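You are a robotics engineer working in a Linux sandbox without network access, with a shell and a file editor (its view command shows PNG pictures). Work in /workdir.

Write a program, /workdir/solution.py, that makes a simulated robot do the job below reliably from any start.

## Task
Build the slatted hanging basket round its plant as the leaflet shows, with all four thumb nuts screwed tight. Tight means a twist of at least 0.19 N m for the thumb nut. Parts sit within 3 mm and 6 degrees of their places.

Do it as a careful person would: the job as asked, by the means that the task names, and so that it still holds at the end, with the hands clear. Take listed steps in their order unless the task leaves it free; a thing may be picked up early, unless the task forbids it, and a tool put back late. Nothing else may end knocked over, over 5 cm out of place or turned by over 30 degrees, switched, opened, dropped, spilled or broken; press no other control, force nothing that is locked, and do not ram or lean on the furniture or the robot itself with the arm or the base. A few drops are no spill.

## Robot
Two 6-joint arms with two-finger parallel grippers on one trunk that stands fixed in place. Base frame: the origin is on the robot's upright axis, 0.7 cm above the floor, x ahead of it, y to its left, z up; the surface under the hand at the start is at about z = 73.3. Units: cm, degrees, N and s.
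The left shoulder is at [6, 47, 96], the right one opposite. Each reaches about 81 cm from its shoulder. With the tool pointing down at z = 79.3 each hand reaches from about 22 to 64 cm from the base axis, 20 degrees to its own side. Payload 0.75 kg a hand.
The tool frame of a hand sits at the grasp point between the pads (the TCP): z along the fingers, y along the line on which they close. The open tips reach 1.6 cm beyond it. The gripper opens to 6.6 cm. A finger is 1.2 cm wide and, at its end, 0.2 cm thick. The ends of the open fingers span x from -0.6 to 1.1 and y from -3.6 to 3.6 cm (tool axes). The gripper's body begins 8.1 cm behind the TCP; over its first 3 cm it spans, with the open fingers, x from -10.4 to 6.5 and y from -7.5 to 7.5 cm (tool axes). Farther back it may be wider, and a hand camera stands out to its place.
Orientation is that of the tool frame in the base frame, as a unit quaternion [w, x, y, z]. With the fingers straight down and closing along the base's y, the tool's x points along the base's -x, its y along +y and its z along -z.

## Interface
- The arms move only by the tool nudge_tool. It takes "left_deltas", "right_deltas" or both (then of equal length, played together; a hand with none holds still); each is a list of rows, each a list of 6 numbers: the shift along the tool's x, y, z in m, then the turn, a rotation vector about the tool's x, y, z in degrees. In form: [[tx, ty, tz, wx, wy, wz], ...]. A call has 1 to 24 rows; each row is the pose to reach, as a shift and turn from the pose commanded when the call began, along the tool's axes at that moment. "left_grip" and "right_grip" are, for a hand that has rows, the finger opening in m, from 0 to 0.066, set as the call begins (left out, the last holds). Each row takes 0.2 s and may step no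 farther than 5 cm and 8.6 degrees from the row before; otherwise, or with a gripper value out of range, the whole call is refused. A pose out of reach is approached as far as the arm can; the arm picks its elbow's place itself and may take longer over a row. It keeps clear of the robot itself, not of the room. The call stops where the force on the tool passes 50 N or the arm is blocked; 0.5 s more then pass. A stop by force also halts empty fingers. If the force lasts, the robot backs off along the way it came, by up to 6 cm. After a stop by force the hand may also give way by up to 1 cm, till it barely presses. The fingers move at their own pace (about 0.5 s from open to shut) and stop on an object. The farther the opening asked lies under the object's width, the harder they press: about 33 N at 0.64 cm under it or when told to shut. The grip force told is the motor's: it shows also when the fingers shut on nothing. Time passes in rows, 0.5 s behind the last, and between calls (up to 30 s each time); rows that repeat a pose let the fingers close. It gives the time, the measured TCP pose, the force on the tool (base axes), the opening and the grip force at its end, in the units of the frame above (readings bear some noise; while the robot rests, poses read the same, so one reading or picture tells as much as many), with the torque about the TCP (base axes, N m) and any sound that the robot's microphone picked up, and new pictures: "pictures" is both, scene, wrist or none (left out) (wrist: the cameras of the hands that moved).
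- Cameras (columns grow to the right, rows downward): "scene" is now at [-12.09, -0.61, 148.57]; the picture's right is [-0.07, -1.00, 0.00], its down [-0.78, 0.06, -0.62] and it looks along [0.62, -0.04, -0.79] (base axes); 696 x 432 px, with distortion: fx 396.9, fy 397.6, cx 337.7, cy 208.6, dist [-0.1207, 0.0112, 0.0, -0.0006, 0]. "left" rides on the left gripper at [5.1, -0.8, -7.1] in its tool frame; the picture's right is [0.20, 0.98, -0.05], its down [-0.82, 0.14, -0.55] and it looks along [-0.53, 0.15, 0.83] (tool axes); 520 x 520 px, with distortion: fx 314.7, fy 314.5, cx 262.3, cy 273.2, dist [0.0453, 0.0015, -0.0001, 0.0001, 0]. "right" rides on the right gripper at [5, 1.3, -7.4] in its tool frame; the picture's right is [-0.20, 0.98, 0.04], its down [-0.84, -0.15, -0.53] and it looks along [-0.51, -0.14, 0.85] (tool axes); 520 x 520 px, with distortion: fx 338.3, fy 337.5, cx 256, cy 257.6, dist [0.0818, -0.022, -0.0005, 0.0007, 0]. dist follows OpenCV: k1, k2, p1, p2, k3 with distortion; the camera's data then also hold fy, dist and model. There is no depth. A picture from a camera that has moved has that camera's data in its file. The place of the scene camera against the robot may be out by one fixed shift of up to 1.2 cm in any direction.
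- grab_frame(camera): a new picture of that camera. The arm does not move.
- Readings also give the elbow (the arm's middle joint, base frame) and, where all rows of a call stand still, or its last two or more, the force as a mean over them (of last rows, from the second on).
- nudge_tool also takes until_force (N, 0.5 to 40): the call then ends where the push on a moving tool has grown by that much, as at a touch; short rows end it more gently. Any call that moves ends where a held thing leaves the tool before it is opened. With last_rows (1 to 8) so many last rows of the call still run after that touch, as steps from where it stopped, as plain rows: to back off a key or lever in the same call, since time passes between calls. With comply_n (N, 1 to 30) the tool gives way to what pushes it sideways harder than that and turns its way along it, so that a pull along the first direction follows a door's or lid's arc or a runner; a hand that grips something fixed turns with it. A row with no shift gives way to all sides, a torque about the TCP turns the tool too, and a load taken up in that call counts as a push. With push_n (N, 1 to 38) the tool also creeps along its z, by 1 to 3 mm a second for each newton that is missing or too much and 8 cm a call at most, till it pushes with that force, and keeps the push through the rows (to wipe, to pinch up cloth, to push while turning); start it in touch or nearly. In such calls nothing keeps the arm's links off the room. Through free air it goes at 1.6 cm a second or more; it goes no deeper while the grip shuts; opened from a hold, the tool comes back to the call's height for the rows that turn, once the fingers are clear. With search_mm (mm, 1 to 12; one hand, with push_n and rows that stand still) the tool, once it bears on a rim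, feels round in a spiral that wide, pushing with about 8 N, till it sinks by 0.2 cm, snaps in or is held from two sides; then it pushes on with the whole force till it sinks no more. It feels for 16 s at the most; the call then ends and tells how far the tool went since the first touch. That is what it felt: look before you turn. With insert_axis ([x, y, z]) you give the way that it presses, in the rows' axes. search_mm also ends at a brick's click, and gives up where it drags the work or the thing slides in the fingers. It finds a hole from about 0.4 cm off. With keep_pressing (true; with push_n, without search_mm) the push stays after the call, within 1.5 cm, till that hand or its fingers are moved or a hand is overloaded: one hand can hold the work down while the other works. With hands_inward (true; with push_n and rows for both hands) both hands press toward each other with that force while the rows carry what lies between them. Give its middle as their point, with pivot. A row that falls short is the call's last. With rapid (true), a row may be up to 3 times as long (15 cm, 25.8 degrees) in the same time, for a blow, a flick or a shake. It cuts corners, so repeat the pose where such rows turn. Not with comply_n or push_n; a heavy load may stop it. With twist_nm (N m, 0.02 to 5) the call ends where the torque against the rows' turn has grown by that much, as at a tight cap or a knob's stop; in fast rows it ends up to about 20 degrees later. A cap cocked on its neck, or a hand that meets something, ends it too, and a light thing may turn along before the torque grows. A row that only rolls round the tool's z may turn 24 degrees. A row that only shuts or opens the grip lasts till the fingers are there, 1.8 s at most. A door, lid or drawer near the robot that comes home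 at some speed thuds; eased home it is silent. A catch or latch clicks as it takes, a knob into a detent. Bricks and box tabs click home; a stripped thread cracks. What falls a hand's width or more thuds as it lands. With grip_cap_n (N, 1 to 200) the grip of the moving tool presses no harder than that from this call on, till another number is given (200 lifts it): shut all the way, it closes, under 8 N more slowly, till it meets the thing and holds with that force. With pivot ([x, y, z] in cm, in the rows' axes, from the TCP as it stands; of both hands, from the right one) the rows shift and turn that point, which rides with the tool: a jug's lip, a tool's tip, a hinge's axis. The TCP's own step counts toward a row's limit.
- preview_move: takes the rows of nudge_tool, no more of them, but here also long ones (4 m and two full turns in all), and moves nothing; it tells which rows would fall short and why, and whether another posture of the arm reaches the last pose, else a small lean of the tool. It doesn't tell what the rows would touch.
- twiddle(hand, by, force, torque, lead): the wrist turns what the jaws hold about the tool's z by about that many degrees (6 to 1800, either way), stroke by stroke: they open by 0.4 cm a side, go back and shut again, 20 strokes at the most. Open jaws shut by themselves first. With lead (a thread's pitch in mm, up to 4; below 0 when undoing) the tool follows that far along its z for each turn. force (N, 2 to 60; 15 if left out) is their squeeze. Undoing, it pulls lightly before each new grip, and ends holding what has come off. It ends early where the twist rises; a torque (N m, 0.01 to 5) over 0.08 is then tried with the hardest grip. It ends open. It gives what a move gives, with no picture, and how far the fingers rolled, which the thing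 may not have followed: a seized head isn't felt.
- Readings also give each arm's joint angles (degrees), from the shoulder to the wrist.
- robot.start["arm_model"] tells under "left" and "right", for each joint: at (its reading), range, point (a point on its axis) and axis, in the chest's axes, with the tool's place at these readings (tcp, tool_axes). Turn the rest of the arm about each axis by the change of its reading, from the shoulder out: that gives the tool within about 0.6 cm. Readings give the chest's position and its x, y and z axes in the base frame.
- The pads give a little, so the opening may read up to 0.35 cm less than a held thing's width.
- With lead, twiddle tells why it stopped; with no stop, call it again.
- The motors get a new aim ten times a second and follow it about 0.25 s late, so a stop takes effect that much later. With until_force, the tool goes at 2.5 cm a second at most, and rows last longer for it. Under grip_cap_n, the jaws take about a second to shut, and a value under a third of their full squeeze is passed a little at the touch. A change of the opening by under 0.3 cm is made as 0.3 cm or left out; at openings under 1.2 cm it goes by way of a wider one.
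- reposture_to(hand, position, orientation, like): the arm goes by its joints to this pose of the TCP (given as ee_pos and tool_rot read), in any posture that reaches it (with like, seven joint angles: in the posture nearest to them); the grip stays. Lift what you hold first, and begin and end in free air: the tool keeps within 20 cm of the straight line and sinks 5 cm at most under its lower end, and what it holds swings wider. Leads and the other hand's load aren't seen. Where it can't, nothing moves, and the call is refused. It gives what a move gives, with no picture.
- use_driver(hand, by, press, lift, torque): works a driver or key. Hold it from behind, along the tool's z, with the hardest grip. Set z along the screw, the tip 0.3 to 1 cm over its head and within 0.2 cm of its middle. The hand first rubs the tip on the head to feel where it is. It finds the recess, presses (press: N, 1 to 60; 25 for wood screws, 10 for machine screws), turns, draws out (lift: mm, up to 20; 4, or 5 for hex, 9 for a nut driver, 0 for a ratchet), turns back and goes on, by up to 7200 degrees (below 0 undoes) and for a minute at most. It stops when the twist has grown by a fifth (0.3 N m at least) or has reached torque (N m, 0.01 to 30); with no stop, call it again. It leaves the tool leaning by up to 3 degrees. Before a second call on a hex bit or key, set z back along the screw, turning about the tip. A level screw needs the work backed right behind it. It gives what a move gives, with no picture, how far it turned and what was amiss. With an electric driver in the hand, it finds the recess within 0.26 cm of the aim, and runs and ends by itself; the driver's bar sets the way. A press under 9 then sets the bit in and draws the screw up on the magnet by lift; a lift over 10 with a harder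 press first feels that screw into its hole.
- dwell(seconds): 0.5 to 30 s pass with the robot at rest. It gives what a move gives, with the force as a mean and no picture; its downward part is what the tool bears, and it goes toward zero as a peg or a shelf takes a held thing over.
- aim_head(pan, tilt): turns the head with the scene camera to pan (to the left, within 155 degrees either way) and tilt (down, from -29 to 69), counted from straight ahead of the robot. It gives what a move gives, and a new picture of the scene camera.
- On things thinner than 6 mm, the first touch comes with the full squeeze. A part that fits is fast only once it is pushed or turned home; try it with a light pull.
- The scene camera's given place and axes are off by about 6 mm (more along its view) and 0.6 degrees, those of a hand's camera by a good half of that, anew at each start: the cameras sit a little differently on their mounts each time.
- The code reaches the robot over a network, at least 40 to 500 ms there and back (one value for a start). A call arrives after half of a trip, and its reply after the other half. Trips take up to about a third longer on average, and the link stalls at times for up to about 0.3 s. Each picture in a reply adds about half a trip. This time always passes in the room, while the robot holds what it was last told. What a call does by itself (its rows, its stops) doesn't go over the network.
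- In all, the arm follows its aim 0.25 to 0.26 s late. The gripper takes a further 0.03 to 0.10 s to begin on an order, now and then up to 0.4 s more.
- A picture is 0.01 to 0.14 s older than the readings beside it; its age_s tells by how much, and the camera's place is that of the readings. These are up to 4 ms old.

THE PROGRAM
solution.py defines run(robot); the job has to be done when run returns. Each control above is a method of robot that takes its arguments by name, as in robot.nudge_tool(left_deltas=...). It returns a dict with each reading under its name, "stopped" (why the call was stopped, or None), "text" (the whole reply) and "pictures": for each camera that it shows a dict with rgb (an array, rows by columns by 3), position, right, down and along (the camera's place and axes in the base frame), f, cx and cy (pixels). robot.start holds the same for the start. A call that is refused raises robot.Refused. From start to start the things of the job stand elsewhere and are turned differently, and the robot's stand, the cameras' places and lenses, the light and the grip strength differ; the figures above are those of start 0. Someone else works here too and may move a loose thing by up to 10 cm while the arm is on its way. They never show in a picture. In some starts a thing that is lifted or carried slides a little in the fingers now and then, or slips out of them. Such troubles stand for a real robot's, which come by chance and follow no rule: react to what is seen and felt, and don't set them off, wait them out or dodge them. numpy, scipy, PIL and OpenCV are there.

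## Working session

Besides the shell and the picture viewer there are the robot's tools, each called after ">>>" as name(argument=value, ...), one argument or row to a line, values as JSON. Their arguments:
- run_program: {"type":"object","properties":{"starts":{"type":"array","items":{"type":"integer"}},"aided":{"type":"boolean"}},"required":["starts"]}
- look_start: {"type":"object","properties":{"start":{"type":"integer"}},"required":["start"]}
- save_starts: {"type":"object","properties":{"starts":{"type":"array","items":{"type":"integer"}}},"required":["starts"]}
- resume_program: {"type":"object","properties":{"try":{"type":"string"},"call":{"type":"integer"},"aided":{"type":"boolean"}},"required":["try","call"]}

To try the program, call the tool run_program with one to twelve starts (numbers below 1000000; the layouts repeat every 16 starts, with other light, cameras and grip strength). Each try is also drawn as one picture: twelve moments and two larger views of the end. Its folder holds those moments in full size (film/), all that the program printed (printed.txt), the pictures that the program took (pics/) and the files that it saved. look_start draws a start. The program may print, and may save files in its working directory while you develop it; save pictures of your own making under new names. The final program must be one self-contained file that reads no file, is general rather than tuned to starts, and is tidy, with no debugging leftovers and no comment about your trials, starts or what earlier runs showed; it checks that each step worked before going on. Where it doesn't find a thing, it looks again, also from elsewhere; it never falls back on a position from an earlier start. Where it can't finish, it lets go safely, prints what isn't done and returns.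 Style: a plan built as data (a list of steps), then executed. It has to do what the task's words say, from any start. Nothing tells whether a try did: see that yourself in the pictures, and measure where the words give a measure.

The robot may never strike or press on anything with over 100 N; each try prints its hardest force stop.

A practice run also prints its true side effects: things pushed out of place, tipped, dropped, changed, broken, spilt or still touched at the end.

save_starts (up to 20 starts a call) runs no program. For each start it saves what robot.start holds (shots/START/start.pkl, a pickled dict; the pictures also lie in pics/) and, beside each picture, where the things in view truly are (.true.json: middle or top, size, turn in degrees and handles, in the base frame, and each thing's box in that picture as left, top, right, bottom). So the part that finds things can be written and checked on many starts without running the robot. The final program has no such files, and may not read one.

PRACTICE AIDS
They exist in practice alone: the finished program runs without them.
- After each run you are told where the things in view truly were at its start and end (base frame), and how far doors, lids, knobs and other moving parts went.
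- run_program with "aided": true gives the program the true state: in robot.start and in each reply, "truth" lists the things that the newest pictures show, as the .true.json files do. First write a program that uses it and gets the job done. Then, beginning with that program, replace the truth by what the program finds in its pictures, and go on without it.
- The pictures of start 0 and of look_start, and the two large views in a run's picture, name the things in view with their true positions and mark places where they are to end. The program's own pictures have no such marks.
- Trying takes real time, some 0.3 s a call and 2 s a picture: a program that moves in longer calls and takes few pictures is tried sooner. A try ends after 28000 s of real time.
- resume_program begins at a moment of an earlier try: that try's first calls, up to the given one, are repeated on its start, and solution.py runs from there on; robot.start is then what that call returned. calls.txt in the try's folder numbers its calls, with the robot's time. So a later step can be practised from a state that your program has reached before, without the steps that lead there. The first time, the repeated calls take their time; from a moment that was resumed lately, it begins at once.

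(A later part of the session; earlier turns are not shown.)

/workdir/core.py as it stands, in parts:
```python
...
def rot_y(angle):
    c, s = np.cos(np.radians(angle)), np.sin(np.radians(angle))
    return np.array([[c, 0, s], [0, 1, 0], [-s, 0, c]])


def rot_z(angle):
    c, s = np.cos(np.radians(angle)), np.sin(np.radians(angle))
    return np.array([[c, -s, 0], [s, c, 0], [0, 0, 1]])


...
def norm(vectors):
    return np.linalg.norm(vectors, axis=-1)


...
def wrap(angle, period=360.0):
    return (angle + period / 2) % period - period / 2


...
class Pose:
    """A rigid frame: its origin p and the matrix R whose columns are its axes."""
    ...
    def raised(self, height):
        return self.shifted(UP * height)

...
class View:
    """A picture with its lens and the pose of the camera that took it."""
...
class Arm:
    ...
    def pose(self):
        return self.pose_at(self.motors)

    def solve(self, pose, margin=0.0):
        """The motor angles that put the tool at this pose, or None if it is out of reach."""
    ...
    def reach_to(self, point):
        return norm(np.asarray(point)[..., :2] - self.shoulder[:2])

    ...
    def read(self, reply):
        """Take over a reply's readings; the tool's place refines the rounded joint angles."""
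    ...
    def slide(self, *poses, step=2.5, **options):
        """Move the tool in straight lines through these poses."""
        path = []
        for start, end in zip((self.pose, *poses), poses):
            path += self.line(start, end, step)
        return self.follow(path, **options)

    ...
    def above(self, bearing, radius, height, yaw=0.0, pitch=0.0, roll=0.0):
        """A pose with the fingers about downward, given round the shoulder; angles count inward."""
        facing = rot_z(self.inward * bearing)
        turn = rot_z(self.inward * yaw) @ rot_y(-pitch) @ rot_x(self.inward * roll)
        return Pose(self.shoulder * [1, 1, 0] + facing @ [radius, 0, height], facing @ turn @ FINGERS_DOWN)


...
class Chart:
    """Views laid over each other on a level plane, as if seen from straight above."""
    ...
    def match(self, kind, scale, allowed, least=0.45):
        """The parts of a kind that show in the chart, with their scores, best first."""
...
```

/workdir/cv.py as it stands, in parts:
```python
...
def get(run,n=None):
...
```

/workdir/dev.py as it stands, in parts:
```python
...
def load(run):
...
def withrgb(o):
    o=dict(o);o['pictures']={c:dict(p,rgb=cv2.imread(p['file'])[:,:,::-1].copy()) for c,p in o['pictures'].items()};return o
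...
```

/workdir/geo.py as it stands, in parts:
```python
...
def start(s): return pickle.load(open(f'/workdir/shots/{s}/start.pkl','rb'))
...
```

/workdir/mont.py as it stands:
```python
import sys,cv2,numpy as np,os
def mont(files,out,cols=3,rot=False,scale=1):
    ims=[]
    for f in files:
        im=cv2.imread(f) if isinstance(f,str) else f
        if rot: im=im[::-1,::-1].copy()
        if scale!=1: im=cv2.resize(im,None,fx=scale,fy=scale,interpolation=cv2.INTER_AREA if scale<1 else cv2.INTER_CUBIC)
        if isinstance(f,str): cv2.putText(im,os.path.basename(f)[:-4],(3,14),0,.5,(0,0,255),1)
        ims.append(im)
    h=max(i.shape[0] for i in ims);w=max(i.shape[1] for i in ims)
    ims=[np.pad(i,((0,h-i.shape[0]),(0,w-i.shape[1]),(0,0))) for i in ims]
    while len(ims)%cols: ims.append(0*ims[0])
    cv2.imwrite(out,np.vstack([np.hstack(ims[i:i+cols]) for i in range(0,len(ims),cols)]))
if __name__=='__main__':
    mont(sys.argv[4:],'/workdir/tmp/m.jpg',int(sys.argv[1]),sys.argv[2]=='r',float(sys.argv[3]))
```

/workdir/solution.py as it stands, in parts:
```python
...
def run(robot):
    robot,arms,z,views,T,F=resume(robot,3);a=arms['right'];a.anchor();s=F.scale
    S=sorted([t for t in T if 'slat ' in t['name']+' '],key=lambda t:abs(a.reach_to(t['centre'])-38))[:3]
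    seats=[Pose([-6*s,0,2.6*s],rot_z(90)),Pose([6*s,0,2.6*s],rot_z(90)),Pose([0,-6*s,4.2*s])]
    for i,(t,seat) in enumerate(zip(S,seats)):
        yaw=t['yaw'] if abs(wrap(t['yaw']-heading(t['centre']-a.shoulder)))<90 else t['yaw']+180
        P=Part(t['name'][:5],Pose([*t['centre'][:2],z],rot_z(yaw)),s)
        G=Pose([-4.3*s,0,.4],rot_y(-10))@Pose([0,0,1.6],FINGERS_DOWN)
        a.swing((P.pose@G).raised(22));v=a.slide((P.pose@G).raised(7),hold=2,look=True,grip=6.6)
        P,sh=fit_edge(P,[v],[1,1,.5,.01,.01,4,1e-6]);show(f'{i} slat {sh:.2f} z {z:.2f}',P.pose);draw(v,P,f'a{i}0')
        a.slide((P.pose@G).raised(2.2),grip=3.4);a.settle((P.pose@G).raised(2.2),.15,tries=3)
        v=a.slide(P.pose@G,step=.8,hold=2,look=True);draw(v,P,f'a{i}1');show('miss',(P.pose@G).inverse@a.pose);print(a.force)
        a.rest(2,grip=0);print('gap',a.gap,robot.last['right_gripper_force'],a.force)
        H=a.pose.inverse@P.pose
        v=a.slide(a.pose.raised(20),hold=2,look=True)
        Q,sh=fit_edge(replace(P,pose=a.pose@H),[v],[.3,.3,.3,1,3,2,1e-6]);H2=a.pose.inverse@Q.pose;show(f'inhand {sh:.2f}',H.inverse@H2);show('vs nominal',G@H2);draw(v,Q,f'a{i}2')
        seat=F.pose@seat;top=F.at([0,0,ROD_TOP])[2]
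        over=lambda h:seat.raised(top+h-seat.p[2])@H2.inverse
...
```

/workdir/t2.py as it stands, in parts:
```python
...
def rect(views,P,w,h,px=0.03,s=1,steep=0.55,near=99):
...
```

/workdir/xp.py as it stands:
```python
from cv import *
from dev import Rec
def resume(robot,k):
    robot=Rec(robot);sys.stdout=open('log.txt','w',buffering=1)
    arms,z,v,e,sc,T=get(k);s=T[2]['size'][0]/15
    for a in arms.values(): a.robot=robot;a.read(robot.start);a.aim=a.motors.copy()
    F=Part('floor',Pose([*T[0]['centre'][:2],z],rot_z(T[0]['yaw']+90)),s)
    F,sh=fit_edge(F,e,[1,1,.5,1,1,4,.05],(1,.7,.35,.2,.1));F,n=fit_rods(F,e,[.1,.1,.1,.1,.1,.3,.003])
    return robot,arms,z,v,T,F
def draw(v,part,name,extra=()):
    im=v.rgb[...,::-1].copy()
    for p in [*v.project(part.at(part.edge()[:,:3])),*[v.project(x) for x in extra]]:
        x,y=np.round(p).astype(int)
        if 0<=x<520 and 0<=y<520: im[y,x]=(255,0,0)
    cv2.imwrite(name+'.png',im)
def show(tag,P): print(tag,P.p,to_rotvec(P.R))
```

>>> resume_program(
  try="008_start19",
  call=40,
)

```text
start 19: the program crashed; ended at 112 s after 7 calls; force stops 0; side effects: the hand isn't clear of sb slat; picture: runs/009_start19/film.png
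truly, at the start (base frame, cm): slatted basket floor middle [45.7, -27.6, 80.4], turned -92.0 degrees; potted calibrachoa middle [62.1, -19.3, 81.8], turned -120.0 degrees; brown slat middle [55.0, -46.7, 74.4], turned -161.0 degrees; brown slat middle [56.0, -71.1, 74.4], turned 1.0 degrees; brown slat middle [45.3, -16.2, 74.4], turned -173.0 degrees; brown slat middle [36.8, -45.1, 74.4], turned -2.0 degrees; white slat middle [41.7, -4.6, 74.4], turned 176.0 degrees; white slat middle [46.7, -10.4, 74.4], turned 9.0 degrees; white slat middle [35.9, 15.0, 74.4], turned 31.0 degrees; white slat middle [36.5, -40.6, 74.4], turned 1.0 degrees; brown slat middle [60.9, 6.4, 74.4], turned -89.0 degrees; brown slat middle [36.4, -57.8, 74.4], turned -8.0 degrees; brown slat middle [50.0, 5.8, 74.4], turned 158.0 degrees; brown slat middle [33.6, -67.1, 74.4], turned -43.0 degrees; hanger strap middle [60.5, -8.9, 76.0], turned 53.0 degrees; hanger strap middle [54.1, -61.0, 76.0], turned -151.0 degrees
truly, at the end (base frame, cm): slatted basket floor middle [45.7, -27.6, 80.4], turned -92.0 degrees; potted calibrachoa middle [62.1, -19.3, 81.8], turned -120.0 degrees; brown slat middle [55.0, -46.7, 74.4], turned -161.0 degrees; brown slat middle [56.0, -71.1, 74.4], turned 1.0 degrees; brown slat middle [45.3, -16.2, 74.4], turned -173.0 degrees; brown slat middle [36.8, -45.1, 74.4], turned -2.0 degrees; white slat middle [41.7, -4.6, 74.4], turned 176.0 degrees; white slat middle [46.7, -10.4, 74.4], turned 9.0 degrees; white slat middle [35.9, 15.0, 74.4], turned 31.0 degrees; white slat middle [36.5, -40.6, 74.4], turned 1.0 degrees; brown slat middle [60.9, 6.4, 74.4], turned -89.0 degrees; brown slat middle [36.4, -57.8, 74.4], turned -8.0 degrees; brown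 slat middle [50.0, 5.8, 74.4], turned 158.0 degrees; brown slat middle [33.6, -67.1, 74.4], turned -43.0 degrees; hanger strap middle [60.5, -8.9, 76.0], turned 53.0 degrees; hanger strap middle [54.1, -61.0, 76.0], turned -151.0 degrees
Traceback (most recent call last):
  File "solution.py", line 14, in run
    v=a.slide(P.pose@G,step=.8,hold=2,look=True);draw(v,P,f'a{i}1');show('miss',(P.pose@G).inverse@a.pose);print(a.force)
  File "/workdir/core.py", line 379, in slide
    path += self.line(start, end, step)
            ~~~~~~~~~^^^^^^^^^^^^^^^^^^
  File "/workdir/core.py", line 373, in line
    return [self.reach(start.towards(end, (k + 1) / count)) for k in range(count)]
            ~~~~~~~~~~^^^^^^^^^^^^^^^^^^^^^^^^^^^^^^^^^^^^^
  File "/workdir/core.py", line 367, in reach
    raise Setback(f"a pose is out of the {self.side} arm's reach")
core.Setback: a pose is out of the right arm's reach
```

```bash
cd /workdir && cat runs/009_start19/log.txt; cat > t7.py <<'EOF'
from cv import *
import core
arms,z,v,e,sc,T=get(3);a=arms['right'];a.offsets*=0
print(a.robot.start['arm_model']['right']['range'],a.upper,a.fore,a.hand,a.shoulder)
for h in (75.3,80,88,96,102):
  o=[]
  for lean in (-30,-15,0,10,20,30,45,60):
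    r=[r for r in range(10,85) if a.solve(a.above(0,r,h,0,lean)) is not None];o.append(f'{lean}:{min(r)}-{max(r)}')
  print(h,*o)
print(a.solve(a.above(0,40,75.3,0,10)))
EOF
python3 t7.py
```

```text
0 slat 0.52 z 73.31 [ 33.79 -67.29  72.91] [  0.     0.   -45.14]
[[-175.0, 175.0], [-104.0, 70.0], [0.0, 0.0], [2.0, 178.0], [-175.0, 175.0], [-105.0, 126.0], [-175.0, 175.0]] [ 5.96  0.   30.  ] 30.003121504270187 19.971234313381835 [  6. -47.  96.]Traceback (most recent call last):
  File "/workdir/t7.py", line 8, in <module>
    r=[r for r in range(10,85) if a.solve(a.above(0,r,h,0,lean)) is not None];o.append(f'{lean}:{min(r)}-{max(r)}')
                                                                                                 ~~~^^^
ValueError: min() iterable argument is empty
```

```bash
cd /workdir && sed -i 's/{min(r)}-{max(r)}/{min(r,default=0)}-{max(r,default=0)}/' t7.py && python3 t7.py; python3 -c "
import dev
for n,k,o in dev.load('runs/009_start19'): print(n,o['right_joint angles'],o['right_ee_pos'])"
```

```text
[[-175.0, 175.0], [-104.0, 70.0], [0.0, 0.0], [2.0, 178.0], [-175.0, 175.0], [-105.0, 126.0], [-175.0, 175.0]] [ 5.96  0.   30.  ] 30.003121504270187 19.971234313381835 [  6. -47.  96.]
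75.3 -30:10-48 -15:10-53 0:19-59 10:32-62 20:44-65 30:56-68 45:70-71 60:0-0
80 -30:10-49 -15:10-54 0:14-59 10:17-63 20:37-66 30:52-69 45:68-73 60:0-0
88 -30:10-49 -15:10-54 0:10-59 10:11-62 20:16-66 30:21-69 45:62-74 60:75-77
96 -30:10-45 -15:10-52 0:10-56 10:11-60 20:14-64 30:17-67 45:21-72 60:71-76
102 -30:10-40 -15:10-49 0:10-54 10:10-58 20:14-61 30:17-65 45:22-71 60:25-75
[  0.    28.21 117.04   0.    24.75   0.  ]
start [23.5, 12.0, 0.0, 83.3, -4.8, 82.2, -56.6] [45.92, -31.44, 101.5]
reposture_to [23.5, 12.1, 0.0, 83.3, -4.8, 82.2, -56.6] [45.97, -31.46, 101.37]
nudge_tool [-31.7, -15.3, 0.0, 124.1, -6.7, 60.0, 12.6] [30.62, -64.59, 97.36]
nudge_tool [-32.3, 4.1, 0.0, 137.9, -7.5, 26.9, 14.4] [31.11, -64.24, 82.29]
nudge_tool [-31.7, 14.5, 0.0, 138.8, -11.4, 15.3, 20.6] [31.66, -64.03, 77.21]
nudge_tool [-31.6, 14.6, 0.0, 138.8, -10.6, 15.5, 20.0] [31.58, -63.92, 77.14]
nudge_tool [-31.6, 14.6, 0.0, 138.8, -10.3, 15.3, 19.9] [31.67, -63.92, 77.14]
nudge_tool [-31.4, 14.4, 0.0, 138.8, -12.1, 15.3, 21.8] [31.74, -64.0, 77.27]
```

View /workdir/runs/009_start19/a00.png

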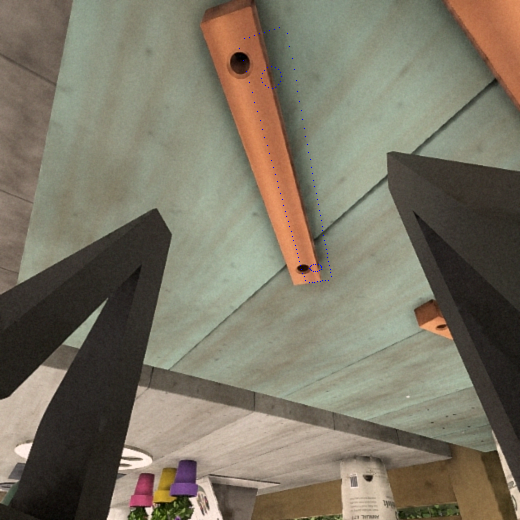

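```bash
cd /workdir && python3 - <<'EOF'
s=open('solution.py').read()
s=s.replace("abs(a.reach_to(t['centre'])-38))[:3]","abs(a.reach_to(t['centre'])-38)+100*(t['centre'][1]>-46))[:3]")
s=s.replace("rot_y(-10))","rot_y(-4))")
s=s.replace("v=a.slide((P.pose@G).raised(7),hold=2,look=True,grip=6.6)","v=a.slide(P.pose@Pose([-2.5,0,14],FINGERS_DOWN),hold=2,look=True,grip=6.6)\n        m=min(Chart([v],P.at([0,0,1.6]),(12,12),.15).match(P.kind,s,1),key=lambda m:norm(m[1].pose.p-P.pose.p));print(m[0],m[1].pose.p-P.pose.p);P.pose=Pose(m[1].pose.p,rot_z(yaw+wrap(m[1].pose.yaw-yaw,180)))")
s=s.replace("[1,1,.5,.01,.01,4,1e-6])","[.5,.5,.3,.5,.5,3,1e-6],(.5,.3,.2,.1))")
open('solution.py','w').write(s)
EOF
```

```text
(no output)
```

>>> resume_program(
  try="008_start19",
  call=40,
)

```text
start 19: the program ran to its end; ended at 223 s after 75 calls; force stops 1, the hardest at 59 N; side effects: none; picture: runs/010_start19/film.png
truly, at the start (base frame, cm): slatted basket floor middle [45.7, -27.6, 80.4], turned -92.0 degrees; potted calibrachoa middle [62.1, -19.3, 81.8], turned -120.0 degrees; brown slat middle [55.0, -46.7, 74.4], turned -161.0 degrees; brown slat middle [56.0, -71.1, 74.4], turned 1.0 degrees; brown slat middle [45.3, -16.2, 74.4], turned -173.0 degrees; brown slat middle [36.8, -45.1, 74.4], turned -2.0 degrees; white slat middle [41.7, -4.6, 74.4], turned 176.0 degrees; white slat middle [46.7, -10.4, 74.4], turned 9.0 degrees; white slat middle [35.9, 15.0, 74.4], turned 31.0 degrees; white slat middle [36.5, -40.6, 74.4], turned 1.0 degrees; brown slat middle [60.9, 6.4, 74.4], turned -89.0 degrees; brown slat middle [36.4, -57.8, 74.4], turned -8.0 degrees; brown slat middle [50.0, 5.8, 74.4], turned 158.0 degrees; brown slat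 middle [33.6, -67.1, 74.4], turned -43.0 degrees; hanger strap middle [60.5, -8.9, 76.0], turned 53.0 degrees; hanger strap middle [54.1, -61.0, 76.0], turned -151.0 degrees
truly, at the end (base frame, cm): slatted basket floor middle [45.8, -27.7, 80.4], turned -92.0 degrees; potted calibrachoa middle [62.2, -19.2, 81.8], turned -120.0 degrees; brown slat middle [46.9, -31.3, 77.9], turned 176.0 degrees; brown slat middle [56.0, -71.1, 74.4], turned 1.0 degrees; brown slat middle [45.3, -16.2, 74.4], turned -173.0 degrees; brown slat middle [36.8, -45.1, 74.4], turned -2.0 degrees; white slat middle [41.7, -4.6, 74.4], turned 176.0 degrees; white slat middle [46.7, -10.4, 74.4], turned 9.0 degrees; white slat middle [35.9, 15.0, 74.4], turned 31.0 degrees; white slat middle [36.5, -40.6, 74.4], turned 1.0 degrees; brown slat middle [60.9, 6.4, 74.4], turned -89.0 degrees; brown slat middle [57.5, -26.8, 74.6], turned 82.0 degrees; brown slat middle [50.0, 5.8, 74.4], turned 158.0 degrees; brown slat middle [40.1, -27.6, 77.1], turned 88.0 degrees; hanger strap middle [60.5, -8.9, 76.0], turned 53.0 degrees; hanger strap middle [54.1, -61.0, 76.0], turned -151.0 degrees
```

```bash
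cd /workdir && d=$(ls -dt runs/*|head -1); cat $d/log.txt; python3 mont.py 4 r .95 $d/a0*.png $d/a[12][245].png
```

```text
0.8241496086120605 [-0.75 -0.3   0.  ]
0 slat 0.96 z 73.31 [ 32.62 -67.23  73.45] [ -0.03  -0.05 -43.9 ]
miss [0.22 0.   0.15] [-0.12  0.41  0.54]
[0.  0.8 6.9]
gap 1.61 33.3 [-0.9  0.2  5.5]
inhand 0.60 [-0.03 -0.11 -0.1 ] [-0.11  0.99  0.46]
vs nominal [0.22 0.04 0.11] [-0.18  0.48  1.  ]
rods [2, 3] [-0.04  0.01  0.02] [-0.   -0.    0.02]
inhand again 0.72 [-0.05 -0.   -0.04] [-0.05  0.43  0.01]
True [ 0.04 -0.   -0.1   0.    0.   -0.07] [ 2.2  0.2 -2.8]
-0.3 [-0.03 -0.04  0.1  -0.05 -0.04  0.13] [0.2 0.9 2.9] [-0.06  0.1  -0.03]
  inhand 0.84 [-0.04 -0.02 -0.05] [-0.01  0.36 -0.08]
-1 [-0.06 -0.02  0.07 -0.08 -0.02  0.12] [0.  1.2 1.8] [-0.04  0.12  0.02]
  inhand 0.42 [-0.51  0.02  0.39] [-0.01  2.21 -2.09]
-2.2 [-0.03 -0.03  0.1  -0.02 -0.03  0.1 ] [ 0.5 -0.5  2.1] [-0.05  0.09  0.04]
  inhand 0.45 [-0.73  0.29  0.44] [-0.29  1.7   0.14]
[0.06 0.01 0.   0.02 0.01 0.01] [ 0.3 -0.1  1.2] [-0.01  0.1   0.01]
clock: 140.3
left_ee_pos: [29.79, 59.72, 104.05]
left_tool_rot: [-0.066, -0.242, 0.968, -0.017]
left_force: [1.1, 0.1, -2.9]
left_mean force: [0.28, 0.07, -2.95]
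left_ft_torque: [0.07, -0.07, -0.01]
left_finger_gap: 6.6
left_gripper_force: 0.0
left_joint angles: [-28.2, -11.5, 0.0, 106.8, 0.0, 92.5, -0.2]
left_elbow: [5.91, 46.91, 126.6]
right_ee_pos: [39.76, -31.32, 80.06]
right_tool_rot: [0.031, -0.7, 0.714, 0.0]
right_force: [0.6, 0.1, 1.6]
right_mean force: [1.05, 0.55, 1.82]
right_ft_torque: [-0.05, 0.11, -0.03]
right_finger_gap: 3.01
right_gripper_force: 0.2
right_joint angles: [24.3, 20.0, 0.0, 117.6, 1.7, 39.1, -65.9]
right_elbow: [20.4, -40.52, 122.2]
right joints allow a turn about the tool's z of: [240.0, -110.0]
chest position: [-0.0, -0.0, 96.0]
chest axes: [[1.0, 0.0, 0.0], [0.0, 1.0, 0.0], [0.0, 0.0, 1.0]]
head pan, tilt: [-28.0, 52.0]
0.7973237633705139 [-0.75 -0.15  0.  ]
1 slat 1.00 z 73.31 [ 35.48 -57.9   73.51] [-0.01 -0.05 -8.49]
miss [-0.2  -0.   -0.02] [-0.15 -0.28 -0.21]
[-2.5  1.9  1.9]
gap 1.61 33.3 [-2.5  0.5  2.9]
inhand 0.53 [-0.26  0.04  0.31] [-0.12  2.12 -1.2 ]
vs nominal [-0.62  0.04  0.24] [-0.    2.74 -1.54]
rods [] [0. 0. 0.] [0. 0. 0.]
inhand again 0.53 [ 0.02 -0.12 -0.07] [ 0.14  0.39 -0.86]
True [ 0.03  0.01 -0.09 -0.01  0.02 -0.06] [-2.5 -0.4  3.5]
-0.3 [-0.33 -0.02 -0.57 -0.35 -0.02 -0.68] [ 1.9  0.  16.5] [-0.24  0.25 -0.06]
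  inhand 0.40 [-0.08 -0.11  0.05] [ 0.22  1.77 -1.29]
-1 [-0.51 -0.03 -1.29 -0.54 -0.03 -1.39] [-0.5 -2.  22.9] [ 0.1   0.22 -0.03]
  inhand 0.50 [-0.3   0.17  0.45] [ 0.02 -0.61  0.98]
-2.2 [-0.88 -0.09 -2.41 -0.91 -0.08 -2.59] [ 1.4 -2.4 32.1] [-0.11  0.28  0.  ]
  inhand 0.59 [-0.37  0.11  0.22] [-0.16  1.42  0.67]
[-0.63 -0.4  -2.06 -0.66 -0.4  -2.28] [-3.1 -4.  27.7] [ 0.58  0.15 -0.03]
None
0.8074062466621399 [-0.75 -0.15  0.  ]
2 slat 0.98 z 73.31 [ 54.18 -46.9   73.36] [-0.01  0.01 17.97]
miss [0.15 0.04 0.29] [-0.11  0.69  0.44]
[-12.1   0.    9.2]
gap 1.61 33.3 [-3.6 -0.3  6.6]
inhand 0.55 [-0.47 -0.    0.35] [-0.21  1.85  0.19]
vs nominal [-0.5   0.22  0.64] [0.19 1.72 0.06]
rods [1, 2] [ 0.15 -0.24  0.02] [ 0.    0.   -1.22]
inhand again 0.55 [-0.1   0.06  0.14] [-0.08  0.62  0.03]
False [-0.03 -0.06 -0.08 -0.03  0.02 -0.12] [-1.8 -0.5  9.4]
-0.3 [-0.22 -0.09 -0.65 -0.22 -0.04 -0.8 ] [-6.6 -2.  28.8] [-0.06  0.21 -0.05]
  inhand 0.54 [-0.47  0.11  0.56] [-0.12  3.76 -0.31]
-1 [-0.47 -0.17 -1.15 -0.47 -0.24 -1.51] [-6.7 -4.1 30. ] [-0.15  0.33 -0.14]
  inhand 0.50 [-0.42  0.11  0.53] [-0.09  3.51 -0.19]
-2.2 [-0.58 -0.17 -0.71 -0.58 -0.11 -1.04] [ 0.6 -0.6 27. ] [-0.06  0.13 -0.07]
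  inhand 0.69 [ 0.25 -0.13  0.04] [0.1  3.69 0.59]
the right arm was stopped: stopped in row 10 (right hand): the force on the tool passed its limit at 59 N (the readings are from after the stop); the commanded pose is now the measured one
None
```

View /workdir/tmp/m.jpg

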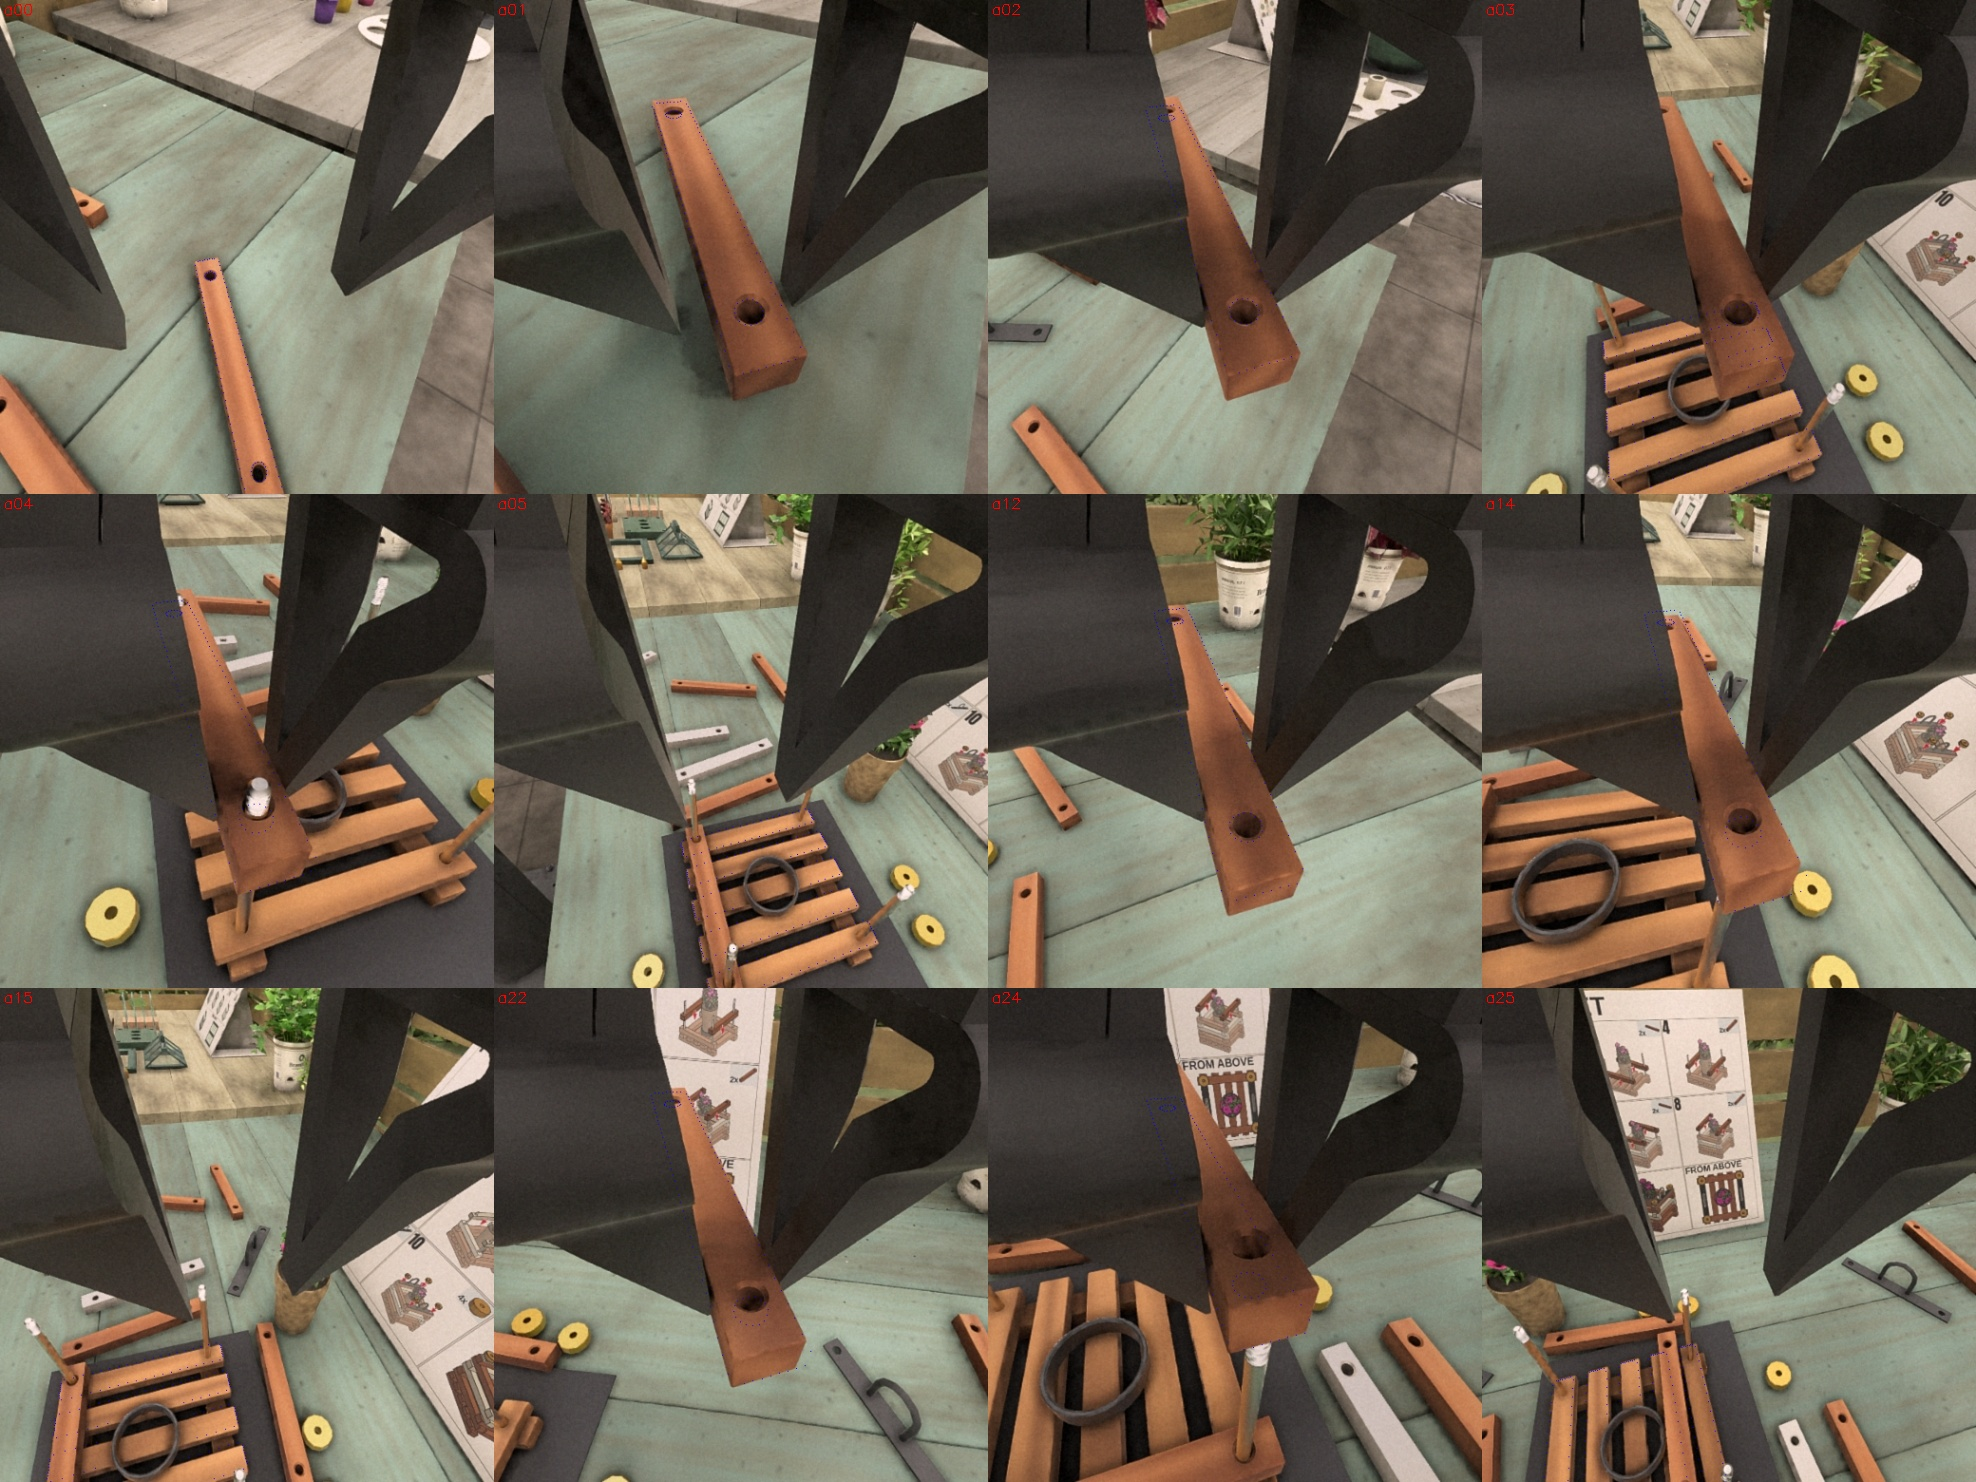

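```bash
cd /workdir && cat >> xp.py <<'EOF'
def views_of(run,arms):
    out=[]
    for i,(nm,k,o) in enumerate(dev.load('/workdir/runs/'+run)):
        for c in o['pictures']:
            if c!='scene' and i: arms[c].read(o);out.append(View(dev.withrgb(o)['pictures'][c],arms[c]));out[-1].call=i
    return out
EOF
ls runs/010_start19/pics | head -4; cat > t8.py <<'EOF'
from xp import *; from t2 import rect; from mont import mont
arms,z,v,e,sc,T=get(3);V=views_of('010_start19',arms);s=14.4/15
print([(w.call,w.gap) for w in V])
P=Pose([32.62,-67.23,73.45],rot_z(-43.9))
for w in V: w.clear[:]=True
out=[rect([V[i]],P@Pose([x*s,0,1.6*s]),2,2,px=.008,s=s,steep=0) for i,x in((0,-6),(1,-6),(1,6))]
out+=[cv2.resize(V[i].rgb[60:310,130:380,::-1][::-1,::-1],None,fx=2,fy=2,interpolation=cv2.INTER_CUBIC) for i in (4,5,6)]
mont(out,'tmp/m.jpg',3)
EOF
python3 t8.py
```

```text
057_right.json
057_right.png
061_right.json
061_right.png
[(3, 6.6), (8, 3.41), (10, 1.61), (11, 1.61), (13, 1.61), (21, 1.61), (22, 1.61), (23, 1.61), (24, 1.61), (26, 3.01), (28, 6.6), (31, 3.4), (33, 1.61), (34, 1.61), (36, 1.61), (40, 1.6), (41, 1.6), (42, 1.61), (43, 0.46), (45, 3.05), (47, 6.6), (52, 3.37), (54, 1.61), (55, 1.61), (57, 1.61), (69, 1.6), (70, 1.61), (71, 1.32), (72, 0.34), (74, 3.04)]
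```

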